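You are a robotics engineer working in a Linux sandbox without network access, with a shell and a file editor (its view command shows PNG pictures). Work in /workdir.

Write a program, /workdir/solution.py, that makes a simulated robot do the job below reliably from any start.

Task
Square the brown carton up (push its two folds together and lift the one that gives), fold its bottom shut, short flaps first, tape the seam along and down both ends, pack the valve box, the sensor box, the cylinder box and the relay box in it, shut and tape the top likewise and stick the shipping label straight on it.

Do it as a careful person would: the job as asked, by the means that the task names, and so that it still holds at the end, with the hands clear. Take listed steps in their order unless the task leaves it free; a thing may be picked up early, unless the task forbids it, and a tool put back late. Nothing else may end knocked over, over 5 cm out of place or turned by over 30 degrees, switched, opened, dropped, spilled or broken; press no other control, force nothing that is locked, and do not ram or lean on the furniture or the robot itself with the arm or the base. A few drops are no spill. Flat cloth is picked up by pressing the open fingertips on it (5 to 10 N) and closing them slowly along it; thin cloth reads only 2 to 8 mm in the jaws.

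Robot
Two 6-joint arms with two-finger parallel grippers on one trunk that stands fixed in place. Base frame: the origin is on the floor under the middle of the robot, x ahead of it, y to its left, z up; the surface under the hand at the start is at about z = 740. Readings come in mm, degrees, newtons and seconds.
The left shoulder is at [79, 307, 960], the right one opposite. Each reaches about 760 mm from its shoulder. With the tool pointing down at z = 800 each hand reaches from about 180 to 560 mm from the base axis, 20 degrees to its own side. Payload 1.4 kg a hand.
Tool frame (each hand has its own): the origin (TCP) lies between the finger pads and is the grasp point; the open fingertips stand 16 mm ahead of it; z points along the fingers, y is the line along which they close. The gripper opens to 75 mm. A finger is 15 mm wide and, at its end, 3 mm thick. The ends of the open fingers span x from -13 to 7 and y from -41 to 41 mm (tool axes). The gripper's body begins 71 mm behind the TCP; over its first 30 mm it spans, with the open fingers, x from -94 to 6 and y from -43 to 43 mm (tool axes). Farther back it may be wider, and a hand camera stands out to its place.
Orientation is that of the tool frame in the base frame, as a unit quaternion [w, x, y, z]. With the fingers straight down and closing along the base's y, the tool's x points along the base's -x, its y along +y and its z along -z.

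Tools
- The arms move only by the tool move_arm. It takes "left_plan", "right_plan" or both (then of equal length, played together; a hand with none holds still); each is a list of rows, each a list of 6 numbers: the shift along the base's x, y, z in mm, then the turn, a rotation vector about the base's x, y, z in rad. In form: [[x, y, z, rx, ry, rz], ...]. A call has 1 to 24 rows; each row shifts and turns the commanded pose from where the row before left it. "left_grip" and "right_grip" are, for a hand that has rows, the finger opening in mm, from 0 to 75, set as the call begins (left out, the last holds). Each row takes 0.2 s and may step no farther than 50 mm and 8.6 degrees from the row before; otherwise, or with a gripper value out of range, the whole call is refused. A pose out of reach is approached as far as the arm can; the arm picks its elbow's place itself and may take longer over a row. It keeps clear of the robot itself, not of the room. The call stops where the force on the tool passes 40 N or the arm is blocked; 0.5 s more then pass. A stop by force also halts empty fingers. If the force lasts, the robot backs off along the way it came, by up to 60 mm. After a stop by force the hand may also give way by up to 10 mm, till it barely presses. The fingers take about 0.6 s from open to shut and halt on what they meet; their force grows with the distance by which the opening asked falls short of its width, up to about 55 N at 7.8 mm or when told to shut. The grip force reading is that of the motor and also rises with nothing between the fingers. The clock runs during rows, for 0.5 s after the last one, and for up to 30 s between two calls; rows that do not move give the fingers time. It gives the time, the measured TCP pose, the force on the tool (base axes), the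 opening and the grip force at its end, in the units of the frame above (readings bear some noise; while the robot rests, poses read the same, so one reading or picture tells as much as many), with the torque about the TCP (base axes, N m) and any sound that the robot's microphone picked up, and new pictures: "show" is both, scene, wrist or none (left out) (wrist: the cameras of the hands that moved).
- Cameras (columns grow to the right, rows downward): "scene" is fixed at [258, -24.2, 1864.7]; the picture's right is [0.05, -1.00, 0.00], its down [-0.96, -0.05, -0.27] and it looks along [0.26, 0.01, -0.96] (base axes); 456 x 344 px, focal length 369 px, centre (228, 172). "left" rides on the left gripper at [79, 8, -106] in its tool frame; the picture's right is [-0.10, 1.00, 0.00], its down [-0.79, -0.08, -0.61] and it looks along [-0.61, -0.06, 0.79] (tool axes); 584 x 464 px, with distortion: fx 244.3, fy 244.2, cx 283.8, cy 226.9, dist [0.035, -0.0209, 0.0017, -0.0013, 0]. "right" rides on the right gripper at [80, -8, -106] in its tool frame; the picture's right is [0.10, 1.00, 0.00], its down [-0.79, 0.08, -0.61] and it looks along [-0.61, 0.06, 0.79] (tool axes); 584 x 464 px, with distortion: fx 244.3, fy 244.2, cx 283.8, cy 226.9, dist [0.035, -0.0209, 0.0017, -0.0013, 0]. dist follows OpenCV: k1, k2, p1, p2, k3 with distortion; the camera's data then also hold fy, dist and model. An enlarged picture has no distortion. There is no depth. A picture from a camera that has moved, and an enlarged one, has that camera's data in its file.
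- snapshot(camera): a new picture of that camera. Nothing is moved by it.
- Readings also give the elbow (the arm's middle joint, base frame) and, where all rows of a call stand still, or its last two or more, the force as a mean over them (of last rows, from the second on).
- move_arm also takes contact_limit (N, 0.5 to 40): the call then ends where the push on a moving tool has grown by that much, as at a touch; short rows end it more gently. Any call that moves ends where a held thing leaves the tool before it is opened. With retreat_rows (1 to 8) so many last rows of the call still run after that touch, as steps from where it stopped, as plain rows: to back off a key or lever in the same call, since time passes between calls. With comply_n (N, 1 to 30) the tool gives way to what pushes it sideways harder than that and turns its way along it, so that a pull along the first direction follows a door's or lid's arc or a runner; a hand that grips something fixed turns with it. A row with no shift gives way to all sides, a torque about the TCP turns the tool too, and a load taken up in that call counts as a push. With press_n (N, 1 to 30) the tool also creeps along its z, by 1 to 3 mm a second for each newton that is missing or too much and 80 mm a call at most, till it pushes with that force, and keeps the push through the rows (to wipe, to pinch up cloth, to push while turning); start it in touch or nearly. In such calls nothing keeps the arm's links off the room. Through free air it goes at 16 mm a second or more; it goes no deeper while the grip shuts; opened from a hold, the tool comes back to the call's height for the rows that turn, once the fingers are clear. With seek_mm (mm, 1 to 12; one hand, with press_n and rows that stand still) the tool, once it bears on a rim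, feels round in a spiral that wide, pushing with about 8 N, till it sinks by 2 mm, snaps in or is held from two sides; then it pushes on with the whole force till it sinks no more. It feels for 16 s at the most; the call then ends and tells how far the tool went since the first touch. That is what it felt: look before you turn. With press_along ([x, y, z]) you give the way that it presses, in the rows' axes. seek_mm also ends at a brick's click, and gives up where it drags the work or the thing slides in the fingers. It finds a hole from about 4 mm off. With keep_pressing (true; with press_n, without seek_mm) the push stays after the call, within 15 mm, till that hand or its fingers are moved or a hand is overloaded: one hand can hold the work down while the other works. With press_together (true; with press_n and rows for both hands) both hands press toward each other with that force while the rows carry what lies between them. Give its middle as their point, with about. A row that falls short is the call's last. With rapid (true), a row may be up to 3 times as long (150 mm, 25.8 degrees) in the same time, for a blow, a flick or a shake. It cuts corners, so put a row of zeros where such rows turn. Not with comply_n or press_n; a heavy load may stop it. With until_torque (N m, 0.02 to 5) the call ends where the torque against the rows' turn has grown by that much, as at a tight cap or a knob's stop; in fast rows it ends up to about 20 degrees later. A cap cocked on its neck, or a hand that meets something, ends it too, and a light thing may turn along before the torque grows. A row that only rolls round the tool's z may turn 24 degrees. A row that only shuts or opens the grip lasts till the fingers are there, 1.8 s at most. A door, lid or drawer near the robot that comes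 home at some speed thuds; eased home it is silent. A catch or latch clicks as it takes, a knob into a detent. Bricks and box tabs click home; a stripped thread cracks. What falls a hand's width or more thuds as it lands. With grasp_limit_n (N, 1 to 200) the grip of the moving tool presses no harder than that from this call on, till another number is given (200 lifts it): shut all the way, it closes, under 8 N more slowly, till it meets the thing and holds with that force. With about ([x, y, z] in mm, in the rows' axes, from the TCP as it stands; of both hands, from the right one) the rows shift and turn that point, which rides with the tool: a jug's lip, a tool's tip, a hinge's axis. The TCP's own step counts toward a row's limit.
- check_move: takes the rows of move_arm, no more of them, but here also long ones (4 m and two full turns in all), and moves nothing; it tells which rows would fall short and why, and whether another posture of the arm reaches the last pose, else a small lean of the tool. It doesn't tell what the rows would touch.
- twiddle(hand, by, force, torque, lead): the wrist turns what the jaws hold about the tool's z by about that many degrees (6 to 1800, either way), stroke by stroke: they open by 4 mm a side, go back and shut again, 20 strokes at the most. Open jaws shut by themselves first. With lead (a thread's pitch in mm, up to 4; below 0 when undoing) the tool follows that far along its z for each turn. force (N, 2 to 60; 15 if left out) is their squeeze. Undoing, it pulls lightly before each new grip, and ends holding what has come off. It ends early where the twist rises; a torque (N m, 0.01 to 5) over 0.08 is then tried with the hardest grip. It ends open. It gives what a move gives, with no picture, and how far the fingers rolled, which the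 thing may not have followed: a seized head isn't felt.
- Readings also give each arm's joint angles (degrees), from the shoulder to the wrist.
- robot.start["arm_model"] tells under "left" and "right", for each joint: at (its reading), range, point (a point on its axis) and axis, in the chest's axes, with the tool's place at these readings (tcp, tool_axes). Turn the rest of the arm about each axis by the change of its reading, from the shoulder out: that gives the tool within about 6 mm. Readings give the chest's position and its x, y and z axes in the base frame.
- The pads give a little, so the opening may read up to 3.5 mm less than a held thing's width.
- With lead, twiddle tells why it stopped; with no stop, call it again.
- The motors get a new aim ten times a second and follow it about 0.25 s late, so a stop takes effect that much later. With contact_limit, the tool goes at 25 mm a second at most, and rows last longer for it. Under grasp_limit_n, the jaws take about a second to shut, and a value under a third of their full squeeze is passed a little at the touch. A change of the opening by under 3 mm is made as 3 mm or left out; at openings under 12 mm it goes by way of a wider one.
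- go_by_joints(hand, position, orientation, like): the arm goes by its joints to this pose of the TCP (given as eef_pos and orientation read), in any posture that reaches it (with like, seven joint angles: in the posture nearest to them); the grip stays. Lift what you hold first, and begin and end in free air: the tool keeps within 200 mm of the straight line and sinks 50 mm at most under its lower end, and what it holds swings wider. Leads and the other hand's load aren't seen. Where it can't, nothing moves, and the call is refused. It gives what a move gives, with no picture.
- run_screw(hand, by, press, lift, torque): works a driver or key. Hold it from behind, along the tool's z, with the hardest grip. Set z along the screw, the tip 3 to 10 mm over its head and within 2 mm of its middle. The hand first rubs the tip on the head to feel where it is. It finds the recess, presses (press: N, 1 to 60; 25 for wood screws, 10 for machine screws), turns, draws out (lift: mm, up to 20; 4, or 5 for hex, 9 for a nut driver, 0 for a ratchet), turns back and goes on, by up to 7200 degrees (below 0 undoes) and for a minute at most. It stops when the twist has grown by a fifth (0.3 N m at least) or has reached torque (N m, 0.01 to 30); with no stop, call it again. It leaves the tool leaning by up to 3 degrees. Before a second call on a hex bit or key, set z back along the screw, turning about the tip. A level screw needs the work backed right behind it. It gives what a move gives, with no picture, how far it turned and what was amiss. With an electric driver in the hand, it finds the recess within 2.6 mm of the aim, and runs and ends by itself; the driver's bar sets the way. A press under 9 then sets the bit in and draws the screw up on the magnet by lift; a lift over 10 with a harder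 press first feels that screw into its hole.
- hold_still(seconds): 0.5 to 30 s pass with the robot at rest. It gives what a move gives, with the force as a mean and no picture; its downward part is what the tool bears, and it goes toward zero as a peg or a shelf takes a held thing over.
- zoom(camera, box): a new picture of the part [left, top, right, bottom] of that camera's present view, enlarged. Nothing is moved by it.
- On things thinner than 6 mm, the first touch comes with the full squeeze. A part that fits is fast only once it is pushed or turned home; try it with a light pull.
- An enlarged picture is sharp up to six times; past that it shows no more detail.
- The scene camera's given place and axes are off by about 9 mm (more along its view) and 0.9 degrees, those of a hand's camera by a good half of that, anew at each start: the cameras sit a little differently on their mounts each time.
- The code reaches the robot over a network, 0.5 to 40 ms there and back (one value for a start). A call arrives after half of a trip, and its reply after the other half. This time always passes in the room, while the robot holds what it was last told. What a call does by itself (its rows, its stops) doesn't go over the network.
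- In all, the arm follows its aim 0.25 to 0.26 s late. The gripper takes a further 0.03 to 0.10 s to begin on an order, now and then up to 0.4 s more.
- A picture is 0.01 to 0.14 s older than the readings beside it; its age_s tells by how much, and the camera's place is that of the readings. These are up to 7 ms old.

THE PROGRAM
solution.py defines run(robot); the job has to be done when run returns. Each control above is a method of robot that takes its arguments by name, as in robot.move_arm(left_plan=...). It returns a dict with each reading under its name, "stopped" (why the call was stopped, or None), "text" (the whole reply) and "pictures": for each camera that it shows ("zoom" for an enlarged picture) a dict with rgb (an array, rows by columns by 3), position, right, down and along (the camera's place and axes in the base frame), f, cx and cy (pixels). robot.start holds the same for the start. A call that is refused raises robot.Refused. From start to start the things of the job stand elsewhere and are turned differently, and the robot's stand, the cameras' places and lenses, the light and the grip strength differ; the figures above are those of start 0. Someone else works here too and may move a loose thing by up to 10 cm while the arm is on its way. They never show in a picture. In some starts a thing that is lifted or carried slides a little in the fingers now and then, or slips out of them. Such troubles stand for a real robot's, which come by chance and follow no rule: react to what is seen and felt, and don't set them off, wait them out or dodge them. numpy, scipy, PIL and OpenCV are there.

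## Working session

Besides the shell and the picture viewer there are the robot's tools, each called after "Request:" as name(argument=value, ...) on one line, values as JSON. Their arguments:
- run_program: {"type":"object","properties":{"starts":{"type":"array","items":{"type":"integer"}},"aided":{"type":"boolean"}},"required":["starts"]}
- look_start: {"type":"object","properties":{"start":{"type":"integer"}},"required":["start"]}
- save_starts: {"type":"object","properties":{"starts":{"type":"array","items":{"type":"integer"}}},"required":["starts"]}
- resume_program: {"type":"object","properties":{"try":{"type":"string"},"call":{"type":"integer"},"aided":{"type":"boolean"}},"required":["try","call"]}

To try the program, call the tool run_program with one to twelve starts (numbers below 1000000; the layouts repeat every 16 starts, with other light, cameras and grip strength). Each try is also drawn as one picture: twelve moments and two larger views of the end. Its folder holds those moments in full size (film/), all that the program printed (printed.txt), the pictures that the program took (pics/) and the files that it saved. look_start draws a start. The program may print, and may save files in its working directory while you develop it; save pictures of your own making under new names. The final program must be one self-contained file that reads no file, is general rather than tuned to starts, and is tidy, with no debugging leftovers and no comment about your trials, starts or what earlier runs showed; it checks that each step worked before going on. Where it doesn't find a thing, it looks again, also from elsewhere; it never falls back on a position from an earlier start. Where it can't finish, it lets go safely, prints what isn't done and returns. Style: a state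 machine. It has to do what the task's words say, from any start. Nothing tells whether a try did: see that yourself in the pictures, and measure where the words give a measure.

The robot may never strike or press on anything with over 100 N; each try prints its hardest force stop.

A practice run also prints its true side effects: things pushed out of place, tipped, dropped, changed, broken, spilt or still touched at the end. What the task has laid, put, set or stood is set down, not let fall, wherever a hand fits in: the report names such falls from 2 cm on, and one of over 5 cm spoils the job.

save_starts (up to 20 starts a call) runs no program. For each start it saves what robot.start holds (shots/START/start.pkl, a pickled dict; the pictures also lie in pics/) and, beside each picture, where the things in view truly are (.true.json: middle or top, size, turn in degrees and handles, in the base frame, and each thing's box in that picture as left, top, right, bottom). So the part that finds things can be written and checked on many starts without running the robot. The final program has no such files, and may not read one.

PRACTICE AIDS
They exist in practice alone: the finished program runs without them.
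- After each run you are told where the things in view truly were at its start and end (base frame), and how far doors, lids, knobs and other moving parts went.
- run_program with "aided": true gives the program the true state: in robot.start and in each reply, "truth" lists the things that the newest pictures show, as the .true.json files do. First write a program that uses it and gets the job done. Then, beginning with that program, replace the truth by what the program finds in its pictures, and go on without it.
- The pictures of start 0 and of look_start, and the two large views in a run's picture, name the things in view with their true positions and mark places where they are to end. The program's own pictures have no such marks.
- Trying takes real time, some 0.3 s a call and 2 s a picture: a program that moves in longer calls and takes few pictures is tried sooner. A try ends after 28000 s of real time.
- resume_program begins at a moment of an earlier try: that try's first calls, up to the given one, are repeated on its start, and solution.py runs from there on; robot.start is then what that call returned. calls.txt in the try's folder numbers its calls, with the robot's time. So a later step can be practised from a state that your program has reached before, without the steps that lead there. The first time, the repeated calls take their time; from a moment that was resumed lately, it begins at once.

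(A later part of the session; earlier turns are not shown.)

```bash
cd /workdir && wc -l src/*.py && cat src/a_geometry.py src/b_arms.py
```

```text
   127 src/a_geometry.py
   214 src/b_arms.py
   316 src/c_things.py
   225 src/d_room.py
   364 src/e_strokes.py
   421 src/f_eyes.py
   669 src/g_job.py
  2336 total
import contextlib
import copy
import functools
import itertools
from collections import Counter
from typing import Callable, NamedTuple

import cv2
import numpy as np
from scipy import ndimage
from scipy.linalg import block_diag
from scipy.spatial import ConvexHull
from scipy.spatial.transform import Rotation

# ---------------------------------------------------------------- geometry (mm, base frame)

rad, deg, norm = np.radians, np.degrees, np.linalg.norm
ZERO = np.zeros(3)
AHEAD, LEFTWARD, UP = np.eye(3)
TABLE = 740.0


class Trouble(Exception):
    """A step did not work."""


def require(condition, complaint):
    if not condition:
        raise Trouble(complaint)


def vec(*a):
    return np.array(a, float)


def unit(v):
    return np.asarray(v, float) / norm(v)


def level(v):
    return unit(vec(v[0], v[1], 0))


def cross(a, b):
    return vec(a[1] * b[2] - a[2] * b[1], a[2] * b[0] - a[0] * b[2], a[0] * b[1] - a[1] * b[0])


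def wrap(angle, period=2 * np.pi):
    return (angle + period / 2) % period - period / 2


def heading(v):
    return np.arctan2(v[1], v[0])


def toward(a, b, degrees):
    """The direction a, turned by that many degrees toward b, which stands square to it."""
    return np.cos(rad(degrees)) * a + np.sin(rad(degrees)) * b


def rot(turn):
    return cv2.Rodrigues(np.asarray(turn, float))[0]


def rx(a):
    c, s = np.cos(a), np.sin(a)
    return np.array([[1, 0, 0], [0, c, -s], [0, s, c]])


def ry(a):
    c, s = np.cos(a), np.sin(a)
    return np.array([[c, 0, s], [0, 1, 0], [-s, 0, c]])


def rz(a):
    c, s = np.cos(a), np.sin(a)
    return np.array([[c, -s, 0], [s, c, 0], [0, 0, 1]])


def pose(p=ZERO, R=None):
    T = np.eye(4)
    T[:3, 3] = p
    if R is not None:
        T[:3, :3] = R
    return T


def frame(p, z, x=None, y=None):
    """The pose at p with that z, and its x (or y) as near as can be to the one given."""
    z = unit(z)
    x = cross(y, z) if x is None else x
    x = unit(x - z * (x @ z))
    return pose(p, np.column_stack([x, cross(z, x), z]))


def inv(T):
    return pose(-T[:3, :3].T @ T[:3, 3], T[:3, :3].T)


def apply(T, p):
    return np.asarray(p, float) @ T[:3, :3].T + T[:3, 3]


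def shifted(T, d):
    return pose(T[:3, 3] + d, T[:3, :3])


def turned(T, turn, about):
    return pose(about, rot(turn)) @ pose(-about) @ T


def turn_between(A, B):
    return Rotation.from_matrix(B[:3, :3] @ A[:3, :3].T).as_rotvec()


def blend(A, B, t):
    return pose(A[:3, 3] + t * (B[:3, 3] - A[:3, 3]), rot(t * turn_between(A, B)) @ A[:3, :3])


def span(A, B, mm, degrees):
    """How many steps of that size lie between two poses."""
    return max(norm(B[:3, 3] - A[:3, 3]) / mm, deg(norm(turn_between(A, B))) / degrees)


def fractions(steps):
    n = max(1, int(np.ceil(steps)))
    return np.arange(1, n + 1) / n
from a_geometry import *
# ---------------------------------------------------------------- the arms

SIDE = {"left": 1.0, "right": -1.0}
OTHER = {"left": "right", "right": "left"}
NOMINAL_BASE = {hand: vec(60, 300 * side, 960) for hand, side in SIDE.items()}
BASE = dict(NOMINAL_BASE)  # set right as the cameras learn where the arms truly stand
Q_LOW = rad([-148, -88, 2, -88, 2, -118])
Q_HIGH = rad([173, 118, 175, 88, 178, 118])
UPPER, FORE, FORE_BEND, WRIST = 264.0, np.hypot(245, 60), np.arctan2(60, 245), 74.0
TCP_OFFSET = vec(44, 0, 166.3)
TOOL_AT_ZERO = ry(np.pi / 2)
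TIP = vec(0, 0, 16)
STIFFNESS = vec(80, 80, 80, 10, 10, 10)  # N m per rad
FRICTION_LAG = rad([0.2, 0.75, 0.65, 0.62, 0.44, 0.4])


def chain(hand, q):
    """Elbow, two wrist points and the tool pose for six joint angles."""
    s = SIDE[hand]
    R = rz(-s * q[0])
    shoulder = BASE[hand] + 20 * R[:, 0]
    R = R @ ry(q[1])
    elbow = shoulder + UPPER * R[:, 2]
    R = R @ ry(q[2] - np.pi / 2)
    wrist = elbow + R @ vec(245, 0, 60)
    R = R @ ry(q[3])
    knuckle = wrist + WRIST * R[:, 0]
    R = R @ rz(s * (q[4] - np.pi / 2)) @ rx(-s * q[5]) @ TOOL_AT_ZERO
    return elbow, wrist, knuckle, pose(knuckle + R @ TCP_OFFSET, R)


def fk(hand, q):
    return chain(hand, q)[-1]


def ik(hand, T):
    """Joint angles for a tool pose, and their distance (rad) from the nearest limit; below 0 is out of reach."""
    s = SIDE[hand]
    w = T[:3, 3] - T[:3, :3] @ TCP_OFFSET - BASE[hand]
    swing = heading(w)
    M = rz(-swing) @ T[:3, :3] @ TOOL_AT_ZERO.T
    pitch = wrap(np.arctan2(-M[2, 0], M[0, 0]) - np.pi / 2) + np.pi / 2
    yaw = np.arcsin(min(1, max(-1, M[1, 0])))
    roll = np.arctan2(-M[1, 2], M[1, 1])
    r = np.hypot(w[0], w[1]) - 20 - WRIST * np.cos(pitch)
    z = w[2] + WRIST * np.sin(pitch)
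    c = (r * r + z * z - UPPER ** 2 - FORE ** 2) / (2 * UPPER * FORE)
    bend = np.arccos(min(1, max(-1, c)))
    lean = np.arctan2(r, z) - np.arctan2(FORE * np.sin(bend), UPPER + FORE * np.cos(bend))
    elbow = bend + FORE_BEND
    q = vec(-s * swing, lean, elbow, pitch - lean - elbow + np.pi / 2, np.pi / 2 + s * yaw, -s * roll)
    return q, min((q - Q_LOW).min(), (Q_HIGH - q).min(), 0.5 * (bend - 0.25) if c < 1 else 0.875 - c)


def joint_twists(hand, q):
    """How the hand moves (shift of the origin, turn) per rad of each joint."""
    s = SIDE[hand]
    elbow, wrist, knuckle, T = chain(hand, q)
    base, R = BASE[hand], rz(-s * q[0])
    axes = [-s * UP, R[:, 1], R[:, 1], R[:, 1], s * cross(knuckle - wrist, R[:, 1]) / WRIST, -s * T[:3, 2]]
    return np.hstack([np.cross([base, base + 20 * R[:, 0], elbow, wrist, knuckle, knuckle], axes), axes]).T


def jacobian(hand, q, point):
    """Motion (mm per rad of each joint) of a point given in the tool frame."""
    twists = joint_twists(hand, q)
    return twists[:3] + np.cross(twists[3:].T, apply(fk(hand, q), point)).T


def fingertips(p, z, x=None, y=None):
    """The tool pose that has the fingertips at p."""
    return frame(p, z, x, y) @ pose(-TIP)


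class Push(NamedTuple):
    """A tool pose, with the force that a point of the tool is to exert there."""
    pose: np.ndarray
    force: np.ndarray = ZERO
    at: np.ndarray = TIP


def as_push(goal):
    return goal if isinstance(goal, Push) else Push(goal)


def placed(W, way):
    return [Push(W @ goal.pose, W[:3, :3] @ goal.force, goal.at) for goal in map(as_push, way)]


class Arms:
    """Drives the soft arms, allowing for their joints' offsets, give and friction."""

    def __init__(self, robot):
        BASE.update(NOMINAL_BASE)
        self.robot = robot
        self.offset = {h: np.zeros(6) for h in SIDE}
        self.lead = {h: np.zeros(6) for h in SIDE}
        self.weight = {h: (0.0, ZERO) for h in SIDE}
        self.reply = robot.start
        self.sent, self.goal = {}, {}
        for hand in SIDE:
            self.start_afresh(hand)

    def reading(self, hand):
        w, x, y, z = self.reply[hand + "_orientation"]
        return pose(self.reply[hand + "_eef_pos"], Rotation.from_quat([x, y, z, w]).as_matrix())

    def angles(self, hand):
        return rad(np.delete(self.reply[hand + "_joint angles"], 2))

    def q(self, hand):
        return self.angles(hand) + self.offset[hand]

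    def now(self, hand):
        return fk(hand, self.q(hand))

    def tip(self, hand):
        return apply(self.now(hand), TIP)

    def opening(self, hand):
        return self.reply[hand + "_opening"]

    def pinching(self, hand):
        return self.opening(hand) > 1 and self.reply[hand + "_finger_force"] > 5

    def aim(self, hand):
        return self.goal[hand].pose

    def lag(self, hand):
        """What the hand's working point falls short of its goal."""
        goal = self.goal[hand]
        return apply(goal.pose, goal.at) - apply(self.now(hand), goal.at)

    def start_afresh(self, hand):
        """Takes it that the hand, free of outside force, has got to where it was told."""
        self.sent[hand] = ik(hand, shifted(self.reading(hand), BASE[hand] - NOMINAL_BASE[hand]))[0] + self.lead[hand]
        self.ease(hand)

    def ease(self, hand):
        self.goal[hand] = Push(self.now(hand))

    def give(self, hand, q, force, at):
        """How far the joints give under that force."""
        return jacobian(hand, q, at).T @ force / 1000 / STIFFNESS

    def allowance(self, hand, q):
        newtons, at = self.weight[hand]
        return self.give(hand, q, newtons * UP, at) + self.lead[hand] - self.offset[hand]

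    def exerted(self, hand, at=TIP):
        """The force that this point of the tool exerts, from how far the joints have given."""
        q = self.q(hand)
        given = self.sent[hand] - self.allowance(hand, q) - q
        return np.linalg.lstsq(np.array([self.give(hand, q, e, at) / FRICTION_LAG for e in np.eye(3)]).T, given / FRICTION_LAG, rcond=None)[0]

    def command(self, hand, goal):
        """The joint angles to ask for, so that the tool gets to the goal."""
        q, margin = ik(hand, goal.pose)
        before, margin_before = ik(hand, self.aim(hand))
        require(margin > min(margin_before, 0) - 0.05, f"the {hand} arm cannot reach")
        self.lead[hand] = np.clip(self.lead[hand] + 8 * (q - before), -FRICTION_LAG, FRICTION_LAG)
        self.goal[hand] = goal
        q = np.clip(q + self.give(hand, q, goal.force, goal.at) + self.allowance(hand, q), Q_LOW, Q_HIGH)
        q[2] = max(q[2], FORE_BEND + 0.2)
        return q

    def play(self, paths, grip=None, rapid=False, **options):
        """Plays goals, a row for each, both hands in step."""
        limit = (90, 24) if rapid else (49, 8.4)
        rows = {h: [] for h in paths}
        sent, kept = dict(self.sent), (dict(self.goal), dict(self.lead))
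        try:
            for k in range(max(map(len, paths.values()))):
                asked = {h: self.command(h, as_push(path[min(k, len(path) - 1)])) for h, path in paths.items()}
                legs = {h: (fk(h, sent[h]), fk(h, asked[h])) for h in paths}
                n = len(fractions(max(span(*leg, *limit) for leg in legs.values())))
                for h, (A, B) in legs.items():
                    rows[h] += [(np.r_[B[:3, 3] - A[:3, 3], turn_between(A, B)] / n).tolist()] * n
                sent.update(asked)
        except Trouble:
            self.goal, self.lead = kept
            raise
        self.sent = sent
        options.update({h + "_grip": float(opening) for h, opening in (grip or {}).items()}, **({"rapid": True} if rapid else {}))
        self.heard = ""
        for first in range(0, max(map(len, rows.values())), 24):
            self.reply = self.robot.move_arm(**{h + "_plan": r[first:first + 24] for h, r in rows.items()}, **options)
            text = self.reply["text"]
            self.heard += "".join(line for line in text.splitlines() if line.startswith("heard"))
            if self.reply["stopped"] or "out of reach" in text:
                for hand in paths:
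                    self.lead[hand] = np.zeros(6)
                    self.start_afresh(hand)
                raise Trouble(f"the arm was stopped ({self.reply['stopped'] or 'out of reach'})")

    def move(self, goals, mm=30, degrees=6, **options):
        """Moves straight through the goals, by about that much a row."""
        goals = {h: [as_push(g) for g in (way if isinstance(way, list) else [way])] for h, way in goals.items()}
        paths = {h: [self.goal[h]] for h in goals}
        for k in range(max(map(len, goals.values()))):
            legs = {h: (paths[h][-1], way[min(k, len(way) - 1)]) for h, way in goals.items()}
            steps = max(max(span(a.pose, b.pose, mm, degrees), norm(b.force - a.force) / 5) for a, b in legs.values())
            for h, (a, b) in legs.items():
                at = b.at if b.force.any() else a.at
                paths[h] += [Push(blend(a.pose, b.pose, t), a.force + t * (b.force - a.force), at) for t in fractions(steps)[:-1]] + [b]
        self.play({h: path[1:] for h, path in paths.items()}, **options)

    def grip(self, hand, opening, newtons=200):
        self.play({hand: [self.goal[hand]]}, {hand: opening}, grasp_limit_n=newtons)
        return self.opening(hand)

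    def wait(self, seconds=0.5):
        self.reply = self.robot.hold_still(seconds=seconds)
```

```bash
cd /workdir && cat src/c_things.py src/d_room.py
```

```text
from b_arms import *
# ---------------------------------------------------------------- the things

HALF_LENGTH, HALF_WIDTH, HALF_HEIGHT, BOARD, FLAP = 110.0, 75.0, 52.4, 3.4, 76.2
HINGE = {"left": 47.2, "right": 47.2, "front": 50.6, "back": 50.6}
TOP, BOTTOM = 1, -1
SHORT, LONG = ("left", "right"), ("front", "back")
SPRUNG = {SHORT: 58.0, LONG: 48.0}  # the angle to which a folded flap springs back
FLAPS = list(itertools.product(HINGE, (TOP, BOTTOM)))
BOXES = {"valve box": ("blue", 85, 45, 36), "sensor box": ("yellow", 80, 36, 28),
         "cylinder box": ("white", 125, 34, 32), "relay box": ("green", 50, 40, 34)}
ROLLER, ROLLER_RADIUS = vec(141, -50, 0), 12.5
LABEL = vec(52, 32, 0.2)
CHEST = ("chest", pose(vec(0, 0, 680)), vec(155, 450, 200))
MAST = ("mast", pose(vec(-45, 0, 1200)), vec(45, 45, 320))


class Part(NamedTuple):
    """A block, or a drum round its z."""
    name: str
    colour: str
    pose: np.ndarray
    half: np.ndarray
    drum: bool = False


class Thing:
    """What is known of a thing: its pose, the angles of its moving parts and, in a hand, its pose in the tool frame."""
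    name, balance, height = "", ZERO, 0.0
    range_x, grain, turns = (180, 820), 8.0, range(-180, 180, 8)  # where and how finely it is searched for
    stands_out_to, hollow, swivel = np.inf, 0.0, 8.0

    def __init__(self):
        self.T, self.angles = None, np.zeros(0)
        self.hand, self.grasp, self.dropped = None, None, False
        self.home, self.borrowed = None, False

    @property
    def p(self):
        return self.T[:3, 3]

    @property
    def yaw(self):
        return heading(self.T[:3, 0])

    @property
    def at_home(self):
        return self.home is not None and span(self.T, self.home, 40, 25) < 1

    @property
    def place(self):
        """Where it is put back if it is taken now."""
        return self.home if self.at_home else self.T

    def at(self, T):
        twin = copy.copy(self)
        twin.T, twin.angles = T, self.angles.copy()
        return twin

    def become(self, twin):
        vars(self).update(vars(twin))

    def bent(self, changes):
        twin = self.at(self.T)
        twin.angles += changes
        return twin

    def play(self):
        """How far its angles may be from what is believed."""
        return self.angles

    def shapes(self):
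        """How it may look by now, each led by a cost."""
        return [(0, self)]

    def slipped(self):
        """How else it may sit in the fingers by now, each led by a cost."""
        for shift, notches in itertools.product((ZERO, 14 * UP, 14 * AHEAD, -14 * AHEAD), range(-2, 3)):
            twin = self.at(self.T)
            twin.grasp = turned(shifted(self.grasp, shift), notches * rad(self.swivel) * LEFTWARD, TIP)
            yield 0.01 * abs(notches), twin

    def at_rest(self):
        """Its pose, set level on the table; of one not yet found, across the middle of the table."""
        xy, yaw = ((450, -100), np.pi / 2) if self.T is None else (self.p[:2], self.yaw)
        return pose(vec(*xy, TABLE + self.height), rz(yaw))

    def parts(self):
        raise NotImplementedError

    def blocks(self):
        return [(f"{self.name} {part.name}", self.T @ part.pose, part.half) for part in self.parts()]

    def balls(self):
        """Its shape in its own frame, as balls (x, y, z, radius)."""
        found = []
        for part in self.parts():
            radius = max(part.half.min(), 12)
            rows = [np.linspace(-1, 1, len(fractions(h / radius - 0.2))) * max(h - radius, 0) for h in part.half]
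            found += [[*p, 1.15 * radius] for p in apply(part.pose, list(itertools.product(*rows)))]
        return np.array(found)


class Carton(Thing):
    """x runs to the left wall, y to the back wall, z to the top; the angles are the walls' and then the flaps'."""
    name, grain, turns, hollow = "carton", 12.0, range(-90, 90, 5), 55.0

    def __init__(self):
        super().__init__()
        self.angles, self.pushed, self.taped = rad([2.0] + [0.0] * len(FLAPS)), False, frozenset()

    @property
    def squareness(self):
        return deg(self.angles[0])

    @property
    def quarters(self):
        """How it is rolled: 0 upright, 1 on its front wall, 2 bottom up, 3 on its back wall."""
        return round(np.arctan2(self.T[2, 1], self.T[2, 2]) / (np.pi / 2)) % 4

    @property
    def upper(self):
        return BOTTOM if self.quarters == 2 else TOP

    def wall_at(self, pair, hand):
        """The wall of this pair that is on that hand's side; the far one counts as the left hand's."""
        return pair[(hand == "right") != (pair == LONG and self.upper == BOTTOM)]

    def flap(self, wall, end):
        return deg(self.angles[1 + FLAPS.index((wall, end))])

    def set_flaps(self, walls, end, degrees):
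        self.angles[[1 + FLAPS.index((wall, end)) for wall in walls]] = rad(degrees)

    def parts(self):
        c, s = np.cos(self.angles[0]), np.sin(self.angles[0])
        walls = {"left": (HALF_LENGTH * AHEAD, vec(s, c, 0), HALF_WIDTH), "right": (-HALF_LENGTH * AHEAD, vec(-s, -c, 0), HALF_WIDTH),
                 "front": (HALF_WIDTH * vec(c, -s, 0), -LEFTWARD, HALF_LENGTH), "back": (HALF_WIDTH * vec(-c, s, 0), LEFTWARD, HALF_LENGTH)}
        parts = []
        for wall, (middle, out, half) in walls.items():
            plate = pose(middle + out * BOARD / 2, np.column_stack([cross(UP, out), UP, out]))
            parts.append(Part(f"{wall} wall", "brown", plate, vec(half, HINGE[wall], BOARD / 2)))
            for end in (TOP, BOTTOM):
                R = rx(-end * rad(self.flap(wall, end)))
                swung = pose(end * (HINGE[wall] * LEFTWARD + FLAP / 2 * R[:, 1]), R)
                parts.append(Part(f"{wall} flap {end}", "brown", plate @ swung, vec(half - 3, FLAP / 2, BOARD / 2)))
        return parts

    def bent(self, changes):
        twin = self.opened(self.squareness + deg(changes[0]))
        twin.angles[1:] += changes[1:]
        return twin

    def play(self):
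        if self.squareness < 4:
            return rad([0.2] + [0.5] * len(FLAPS))
        loose = [end == self.upper and end not in self.taped for _, end in FLAPS]
        return rad([2 if self.taped else 10] + [3 if self.flap(*flap) < 20 else 7 if free else 0.2 for flap, free in zip(FLAPS, loose)])

    def shapes(self):
        if self.quarters == 1 and self.flap("left", BOTTOM) < 30:
            return [(0, self.opened(degrees)) for degrees in (2, 14, 30, 45, 60, 75, 90) if self.pushed or degrees == 2]
        sprung = self.at(self.T)
        sprung.set_flaps(LONG, self.upper, min(self.flap("front", self.upper), SPRUNG[LONG]))
        sprung.taped -= {self.upper}
        tipped = [(0.08, self.at(self.resting(self.p, self.yaw, self.quarters + roll))) for roll in (-1, 1) if self.flap("left", TOP) < 30]
        return [(0, self), (0.02, sprung), *tipped]

    def at_rest(self):
        T = super().at_rest()
        return self.resting(T[:3, 3], heading(T[:3, 0]), 1 if self.T is None else self.quarters)

    def resting(self, xy, yaw, quarters, lift=0.0):
        """Its pose there, so rolled, with its lowest edge that far over the table."""
        roll = quarters * np.pi / 2
        depth = max(HALF_HEIGHT * np.cos(roll), -(HINGE["front"] + FLAP) * np.cos(roll))
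        depth += (HALF_WIDTH * np.sin(self.angles[0]) + BOARD) * abs(np.sin(roll))
        return pose(vec(xy[0], xy[1], TABLE + depth + lift), rz(yaw) @ rx(roll))

    def flight(self, spot, roll=1):
        """Its poses from here to the spot, rolling on by that many quarters."""
        swing = wrap(heading(spot[:3, 0]) - self.yaw)
        steps = [(t, 14 * roll) for t in np.linspace(0, 1, 7)] + [(1, -4)]
        return [self.resting(self.p + t * (spot[:3, 3] - self.p), self.yaw + t * swing, self.quarters + t * roll, lift) for t, lift in steps]

    def opened(self, degrees):
        """The carton on the same front wall, with its short walls raised so far."""
        def front(angle):
            return HALF_WIDTH * vec(np.cos(angle), -np.sin(angle), 0)
        twin = self.at(self.T @ pose(front(self.angles[0]) - front(rad(degrees))))
        twin.angles[0] = rad(degrees)
        return twin

    def lid(self):
        """The work frame in the middle of its upper end."""
        return pose(self.p + HALF_HEIGHT * UP, rz(self.yaw))

    def fold(self):
        """The work frame on the table under its left fold, while it lies on its front wall."""
        p = self.p + (HALF_LENGTH + HALF_WIDTH * np.cos(self.angles[0])) * self.T[:3, 0]
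        return pose(vec(p[0], p[1], TABLE), rz(self.yaw))


class Box(Thing):
    """Once it is packed, stowed is its pose in the frame of the carton's lid."""
    squeeze, weight, grain, turns, swivel = 25, 0.9, 6.0, range(-90, 90, 10), 22.0

    def __init__(self, name):
        super().__init__()
        self.name, self.colour, self.half = name, BOXES[name][0], vec(*BOXES[name][1:]) / 2
        self.stowed = None

    @property
    def width(self):
        return 2 * self.half[1]

    @property
    def height(self):
        return self.half[2]

    def parts(self):
        if self.colour == "white":
            return [Part("top", "white", pose(self.half * UP), vec(*self.half[:2], 0.2)), Part("sides", "", pose(), self.half)]
        return [Part("", self.colour, pose(), self.half)]

    def shapes(self):
        """On its base; after a fall also on its side or its end."""
        for cost, order in ((0, [0, 1, 2]), (0.04, [0, 2, 1]), (0.08, [1, 2, 0]))[:3 if self.dropped else 1]:
            twin = self.at(self.T)
            twin.half = np.sort(self.half)[::-1][order]
            yield cost, twin.at(twin.at_rest())

    def hold(self, x):
        return vec(x, 0, max(self.half[2] - 7, 25 - self.half[2]))

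    def holds(self):
        """Where the TCP may take it, the best first."""
        return [self.hold(x) for x in (0, -20, 20) if abs(x) < self.half[0] - 15]


class Gun(Thing):
    """x runs from the handle to the roller; it lies with z up."""
    name, squeeze, weight, width, balance = "tape gun", 200, 4.2, 24.0, vec(15, 0, 0)
    height = 29.0

    def parts(self):
        return [Part("roll", "orange", pose(vec(37, 9.5, 0)), vec(53, 53, 24), True),
                Part("hub", "red", pose(vec(37, 9.5, 24)), vec(37, 37, 0.5), True),
                Part("handle", "red", pose(vec(-89, -17, 0)), vec(63, 10.5, 14.5)),
                Part("roller", "dark", pose(ROLLER), vec(ROLLER_RADIUS, ROLLER_RADIUS, 26), True),
                Part("blade", "", pose(vec(112, -28, 0)), vec(20, 9, 27))]

    def holds(self):
        return [vec(-64, -17, -6), vec(-85, -17, -6)]


class Feeder(Thing):
    """x runs from the label's free end to the back; the angles tell how far the label lies aside (in 100 mm) and askew."""
    name, height = "feeder", 37.4

    def __init__(self):
        super().__init__()
        self.angles, self.loaded = np.zeros(3), True

    def play(self):
        return vec(0.02, 0.04, 0.07)

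    def offered(self):
        return pose(vec(100 * self.angles[0] - 31, 100 * self.angles[1], self.height + LABEL[2]), rz(self.angles[2]))

    def parts(self):
        return [Part("label", "white", self.offered(), LABEL)] * self.loaded + [Part("body", "dark", pose(vec(2, 0, 0)), vec(55, 60, self.height))]


class Board(Thing):
    """The picture board that leans at the back of the table; its origin is the middle of its foot, and y points to the robot."""
    name, range_x, grain, turns = "board", (540, 900), 7.0, range(-14, 15, 2)
    stands_out_to = 90.0
    lean = pose(R=rx(rad(15)))

    def parts(self):
        return [Part("", "white", self.lean @ pose(vec(0, 0, 200)), vec(212, 0.5, 200))]

    def blocks(self):
        return [("board", self.T @ self.lean @ pose(vec(0, -50, 200)), vec(225, 50, 200))]


class Label(Thing):
    """x runs away from its free end."""
    name, weight, width, height = "label", 0.0, 0.0, 2 * HALF_HEIGHT

    def parts(self):
        return [Part("", "white", pose(), LABEL)]


class World:
    """The things and the table's near and left edges."""

    def __init__(self):
        self.carton, self.gun, self.feeder, self.label, self.board = Carton(), Gun(), Feeder(), Label(), Board()
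        self.boxes = [Box(name) for name in BOXES]
        self.things = [self.carton, self.gun, self.feeder, self.label, *self.boxes]
        self.near, self.left = 0.0, 0.0

    def known(self):
        return [thing for thing in self.things if thing.T is not None]

    def held(self, hand):
        return next((thing for thing in self.things if thing.hand == hand), None)

    def before_board(self, points):
        return self.board.T is None or apply(inv(self.board.T), points)[:, 1] > 10

    def blocks(self):
        blocks = [("table", pose(vec(700, 0, TABLE - 100)), vec(520, 1500, 100)), CHEST, MAST]
        return blocks + [block for thing in [self.board, *self.things] if thing.T is not None and not thing.hand for block in thing.blocks()]
from c_things import *
# ---------------------------------------------------------------- keeping clear of things

# The hand as balls (x, y, z, radius) in the tool frame.
FINGER = np.array([[2, 1, 12, 4], [-7, 1, 12, 4], [0, 1, -5, 6], [-20, 1, -5, 6], [-3, 4, -26, 9], [-38, 4, -28, 9]]
                  + [[x, 7, -56, 14] for x in (-8, -45, -80)], float)
PALM = np.array([[x, y, -80, 15] for x in (-8, -44, -80) for y in (-29, 29)]
                + [[-44, 0, -105, 30], [-44, 0, -135, 30], [-44, 0, -166, 33],
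                   [12, 0, -124, 8], [32, 0, -124, 8], [54, 0, -124, 8], [86, 0, -121, 19]], float)
FOREARM = np.array([[245, 0, 60, 42], [195, 0, 60, 42], [145, 0, 60, 38], [95, 0, 60, 42]]
                   + [[x, y, z, 48] for x, z in ((40, 45), (0, 0)) for y in (-18, 18)], float)
SWEEP = vec(450, 450, 400, 250, 180, 120)  # mm that the hand moves per rad of each joint


def arm_balls(hand, q, opening):
    """The arm as balls; those of the fingers come first."""
    elbow, wrist, knuckle, T = chain(hand, q)
    finger = FINGER + vec(0, opening / 2, 0, 0)
    balls = np.vstack([finger, finger * vec(1, -1, 1, 1), PALM])
    balls[:, :3] = apply(T, balls[:, :3])
    forearm = pose(elbow, rz(-SIDE[hand] * q[0]) @ ry(q[1] + q[2] - np.pi / 2))
    motor = knuckle + 68 * cross(knuckle - wrist, forearm[:3, 1]) / WRIST
    upper_arm = [[*(elbow + t * (BASE[hand] - elbow)), 40] for t in (0.3, 0.6, 0.9)]
    return np.vstack([balls, [*motor, 38], moved_balls(forearm, FOREARM), upper_arm])


def moved_balls(T, balls):
    return np.column_stack([apply(T, balls[:, :3]), balls[:, 3]])


def ball_gap(a, b):
    return (norm(a[:, None, :3] - b[None, :, :3], axis=2) - a[:, None, 3] - b[None, :, 3]).min()


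def block_gaps(poses, halves, balls):
    """The distance of each ball (columns) from each block (rows)."""
    d = np.abs((balls[None, :, :3] - poses[:, None, :3, 3]) @ poses[:, :3, :3]) - halves[:, None]
    return norm(np.maximum(d, 0), axis=2) + np.minimum(d.max(2), 0) - balls[:, 3]


class Room:
    """Blocks (name, pose, half sizes) to keep clear of; the fingers may touch those named in touch."""

    def __init__(self, blocks, touch=(), ignore=()):
        self.names, poses, halves = zip(*(b for b in blocks if not b[0].startswith(ignore)))
        self.poses, self.halves = np.array(poses), np.array(halves)
        self.touched = [k for k, name in enumerate(self.names) if name.startswith(touch)]

    def arrays(self):
        return self.poses, self.halves

    def gaps(self, balls):
        gaps = block_gaps(self.poses, self.halves, balls)
        gaps[self.touched, :2 * len(FINGER)] = np.inf
        return gaps.min(1)

    def gap(self, balls):
        return self.gaps(balls).min()


class Stroke(NamedTuple):
    """Something for the hands to do: make turns any of the (cost, ...) options into their ways in the work frame.

    load is what the hand carries, as balls in the tool frame; rest holds the balls of the other arm if that is at work too;
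    blocks are those to keep clear of besides the world's.
    """
    what: str
    frame: np.ndarray
    options: list
    make: Callable
    grip: dict
    touch: tuple = ()
    ignore: tuple = ()
    load: np.ndarray = np.zeros((0, 4))
    rest: tuple = ()
    blocks: tuple = ()

    def ways(self, option=()):
        return {hand: placed(self.frame, way) for hand, way in self.make(*option).items()}

    def balls(self, hand, q):
        balls = arm_balls(hand, q, self.grip.get(hand, 45))
        return np.vstack([balls, moved_balls(fk(hand, q), self.load)]) if len(self.load) else balls

    def swept(self, option=()):
        return np.vstack([self.balls(hand, ik(hand, goal.pose)[0]) for hand, way in self.ways(option).items() for goal in way])


class Mover:
    """Chooses and drives paths that are in reach and clear of the room and of the other arm."""

    def __init__(self, arms, world):
        self.arms, self.world = arms, world
        self.shapes = {thing.name: thing.balls() for thing in world.things}
        self.dice = np.random.default_rng(0)

    def balls(self, hand, q=None, opening=None):
        q = self.arms.q(hand) if q is None else q
        balls = arm_balls(hand, q, self.arms.opening(hand) if opening is None else opening)
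        load = self.world.held(hand)
        return np.vstack([balls, moved_balls(fk(hand, q) @ load.grasp, self.shapes[load.name])]) if load else balls

    def room(self, stroke, ignore=()):
        return Room([*self.world.blocks(), *stroke.blocks], stroke.touch, stroke.ignore + ignore)

    def slack(self, stroke, option, room, enough=-np.inf):
        """The least room (mm) for the arms in a stroke; a degree short of a joint's limit counts as 2 mm."""
        ways = stroke.ways(option)
        least, joints = np.inf, {h: [] for h in ways}
        for hand, way in ways.items():
            for goal in way:
                q, margin = ik(hand, goal.pose)
                joints[hand].append(q)
                least = min(least, 2 * deg(margin) - (30 if margin < 0 else 0))
                if least < enough:
                    return least
        for k in range(max(map(len, ways.values()))):
            both = [stroke.balls(h, qs[min(k, len(qs) - 1)]) for h, qs in joints.items()]
            least = min(least, *map(room.gap, both))
            if len(both) + len(stroke.rest) == 2:
                least = min(least, ball_gap(*both, *stroke.rest) - 10)
            if least < enough:
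                break
        return least

    def best(self, stroke, need=0.0, plenty=20.0, ignore=()):
        """The stroke's option that leaves the most room less its cost; None if none leaves enough."""
        room = self.room(stroke, ignore)
        top, chosen = -np.inf, None
        for cost, *option in sorted(stroke.options, key=lambda o: o[0]):
            if plenty - cost <= top:
                break
            slack = self.slack(stroke, option, room, max(top + cost, need))
            if slack >= need and min(slack, plenty) - cost > top:
                top, chosen = min(slack, plenty) - cost, option
        return chosen

    def can(self, stroke, need=5.0, ignore=()):
        return self.best(stroke, need, need, ignore=ignore) is not None

    def choose(self, stroke):
        for need in (5, -4):
            if (chosen := self.best(stroke, need)) is not None:
                return chosen
        raise Trouble(f"no clear way to {stroke.what}")

    def low_parts(self, stroke, ignore):
        """Blocks round those parts of the arms that come near the table in a stroke."""
        balls = stroke.swept(self.best(stroke, -np.inf, ignore=ignore))
        return [("arm", pose(ball[:3]), np.full(3, ball[3] + 8)) for ball in balls if ball[2] - ball[3] < TABLE + 50]

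    def route(self, goals, room, openings):
        """Joint waypoints (hands by joints) that take these hands to their goals together, or None."""
        hands = list(goals)
        rest = [self.balls(h) for h in SIDE if h not in goals]
        first = np.array([ik(h, self.arms.aim(h))[0] for h in hands])
        last = np.array([ik(h, goals[h])[0] for h in hands])

        def room_at(qs):
            both = [self.balls(h, q, openings.get(h)) for h, q in zip(hands, qs)]
            apart = ball_gap(*both, *rest) - 10
            over_table = [(balls[0, 0] - self.world.near) / 3 if self.world.held(h) else np.inf for h, balls in zip(hands, both)]
            return np.column_stack([[[*room.gaps(balls), apart] for balls in both], over_table]), np.array([balls[0, :3] for balls in both])

        ends = [room_at(first), room_at(last)]

        def clear(a, b):
            for t in self.dice.permutation(fractions(np.abs((b - a) * SWEEP).sum(1).max() / 25 + 1)):
                gaps, tips = room_at(a + t * (b - a))
                wanted = 25.0
                for end_gaps, end_tips in ends:
                    wanted = np.minimum(wanted, np.minimum(end_gaps - 3, 0.7 * end_gaps) + 0.15 * norm(tips - end_tips, axis=1, keepdims=True))
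                if (gaps < wanted).any():
                    return False
            return True

        def near(qs, spread):
            found = []
            for hand, q in zip(hands, qs):
                T = fk(hand, q)
                shift = self.dice.normal(0, spread / 2, 3) + self.dice.uniform(0, spread) * UP - self.dice.uniform(0, spread) * T[:3, 2]
                found.append(ik(hand, shifted(T, shift))[0] + self.dice.normal(0, spread / 500, 6) * vec(0, 0, 0, 1, 1, 1))
            return np.clip(found, Q_LOW + vec(0.1, 0.1, 0.5, 0.1, 0.15, 0.1), Q_HIGH - 0.15)

        if clear(first, last):
            return [first, last]
        for spread in (50, 100, 160, 240, 320)[:5 if rest else 2]:
            ways = [[first, near(first + t * (last - first), spread), last] for t in self.dice.uniform(0, 1, 25)]
            ways += [[first, near(first, spread), near(last, spread), last] for _ in range(45 if rest else 10)]
            for way in sorted(ways, key=lambda w: norm(np.diff(w, axis=0) * SWEEP, axis=2).sum()):
                if all(clear(a, b) for a, b in zip(way, way[1:])):
                    return way
        return None

    def travel(self, goals, grip=None):
        """Takes the hands through free air to their goals, together if that is clear, else in turn; jaws shut first and open last."""
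        grip = grip or {}
        goals = {h: T for h, T in goals.items() if h in grip or span(T, self.arms.aim(h), 1, 1) > 1}
        require(all(ik(h, T)[1] > -0.02 for h, T in goals.items()), "a hand's goal is out of reach")
        room = Room(self.world.blocks())
        wider = {h: opening for h, opening in grip.items() if opening > self.arms.opening(h) + 3}
        narrower = {h: opening for h, opening in grip.items() if h not in wider}
        while goals:
            in_turn = sorted(goals, key=lambda h: -ball_gap(self.balls(h, ik(h, goals[h])[0]), self.balls(OTHER[h])))
            for hands in dict.fromkeys([tuple(goals), *((h,) for h in in_turn)]):
                way = self.route({h: goals[h] for h in hands}, room, narrower)
                if way is not None:
                    break
            require(way is not None, "no clear route for the arm")
            self.drive(hands, way, {h: narrower[h] for h in hands if h in narrower})
            goals = {h: T for h, T in goals.items() if h not in hands}
        if wider:
            self.arms.play({h: [self.arms.aim(h)] for h in wider}, wider)

    def drive(self, hands, way, grip):
        loaded = any(map(self.world.held, hands))
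        pace = (40, 7.5) if loaded else (60, 15)
        paths = {h: [] for h in hands}
        for a, b in zip(way, way[1:]):
            marks = [[fk(h, q) for h, q in zip(hands, a + t * (b - a))] for t in np.linspace(0, 1, 5)]
            steps = sum(max(span(A, B, *pace) for A, B in zip(u, v)) for u, v in zip(marks, marks[1:]))
            for t in fractions(steps + 0.7):
                for h, q in zip(hands, a + (t - 0.1 * np.sin(2 * np.pi * t)) * (b - a)):
                    paths[h].append(fk(h, q))
        self.arms.play(paths, grip, rapid=not loaded)
```

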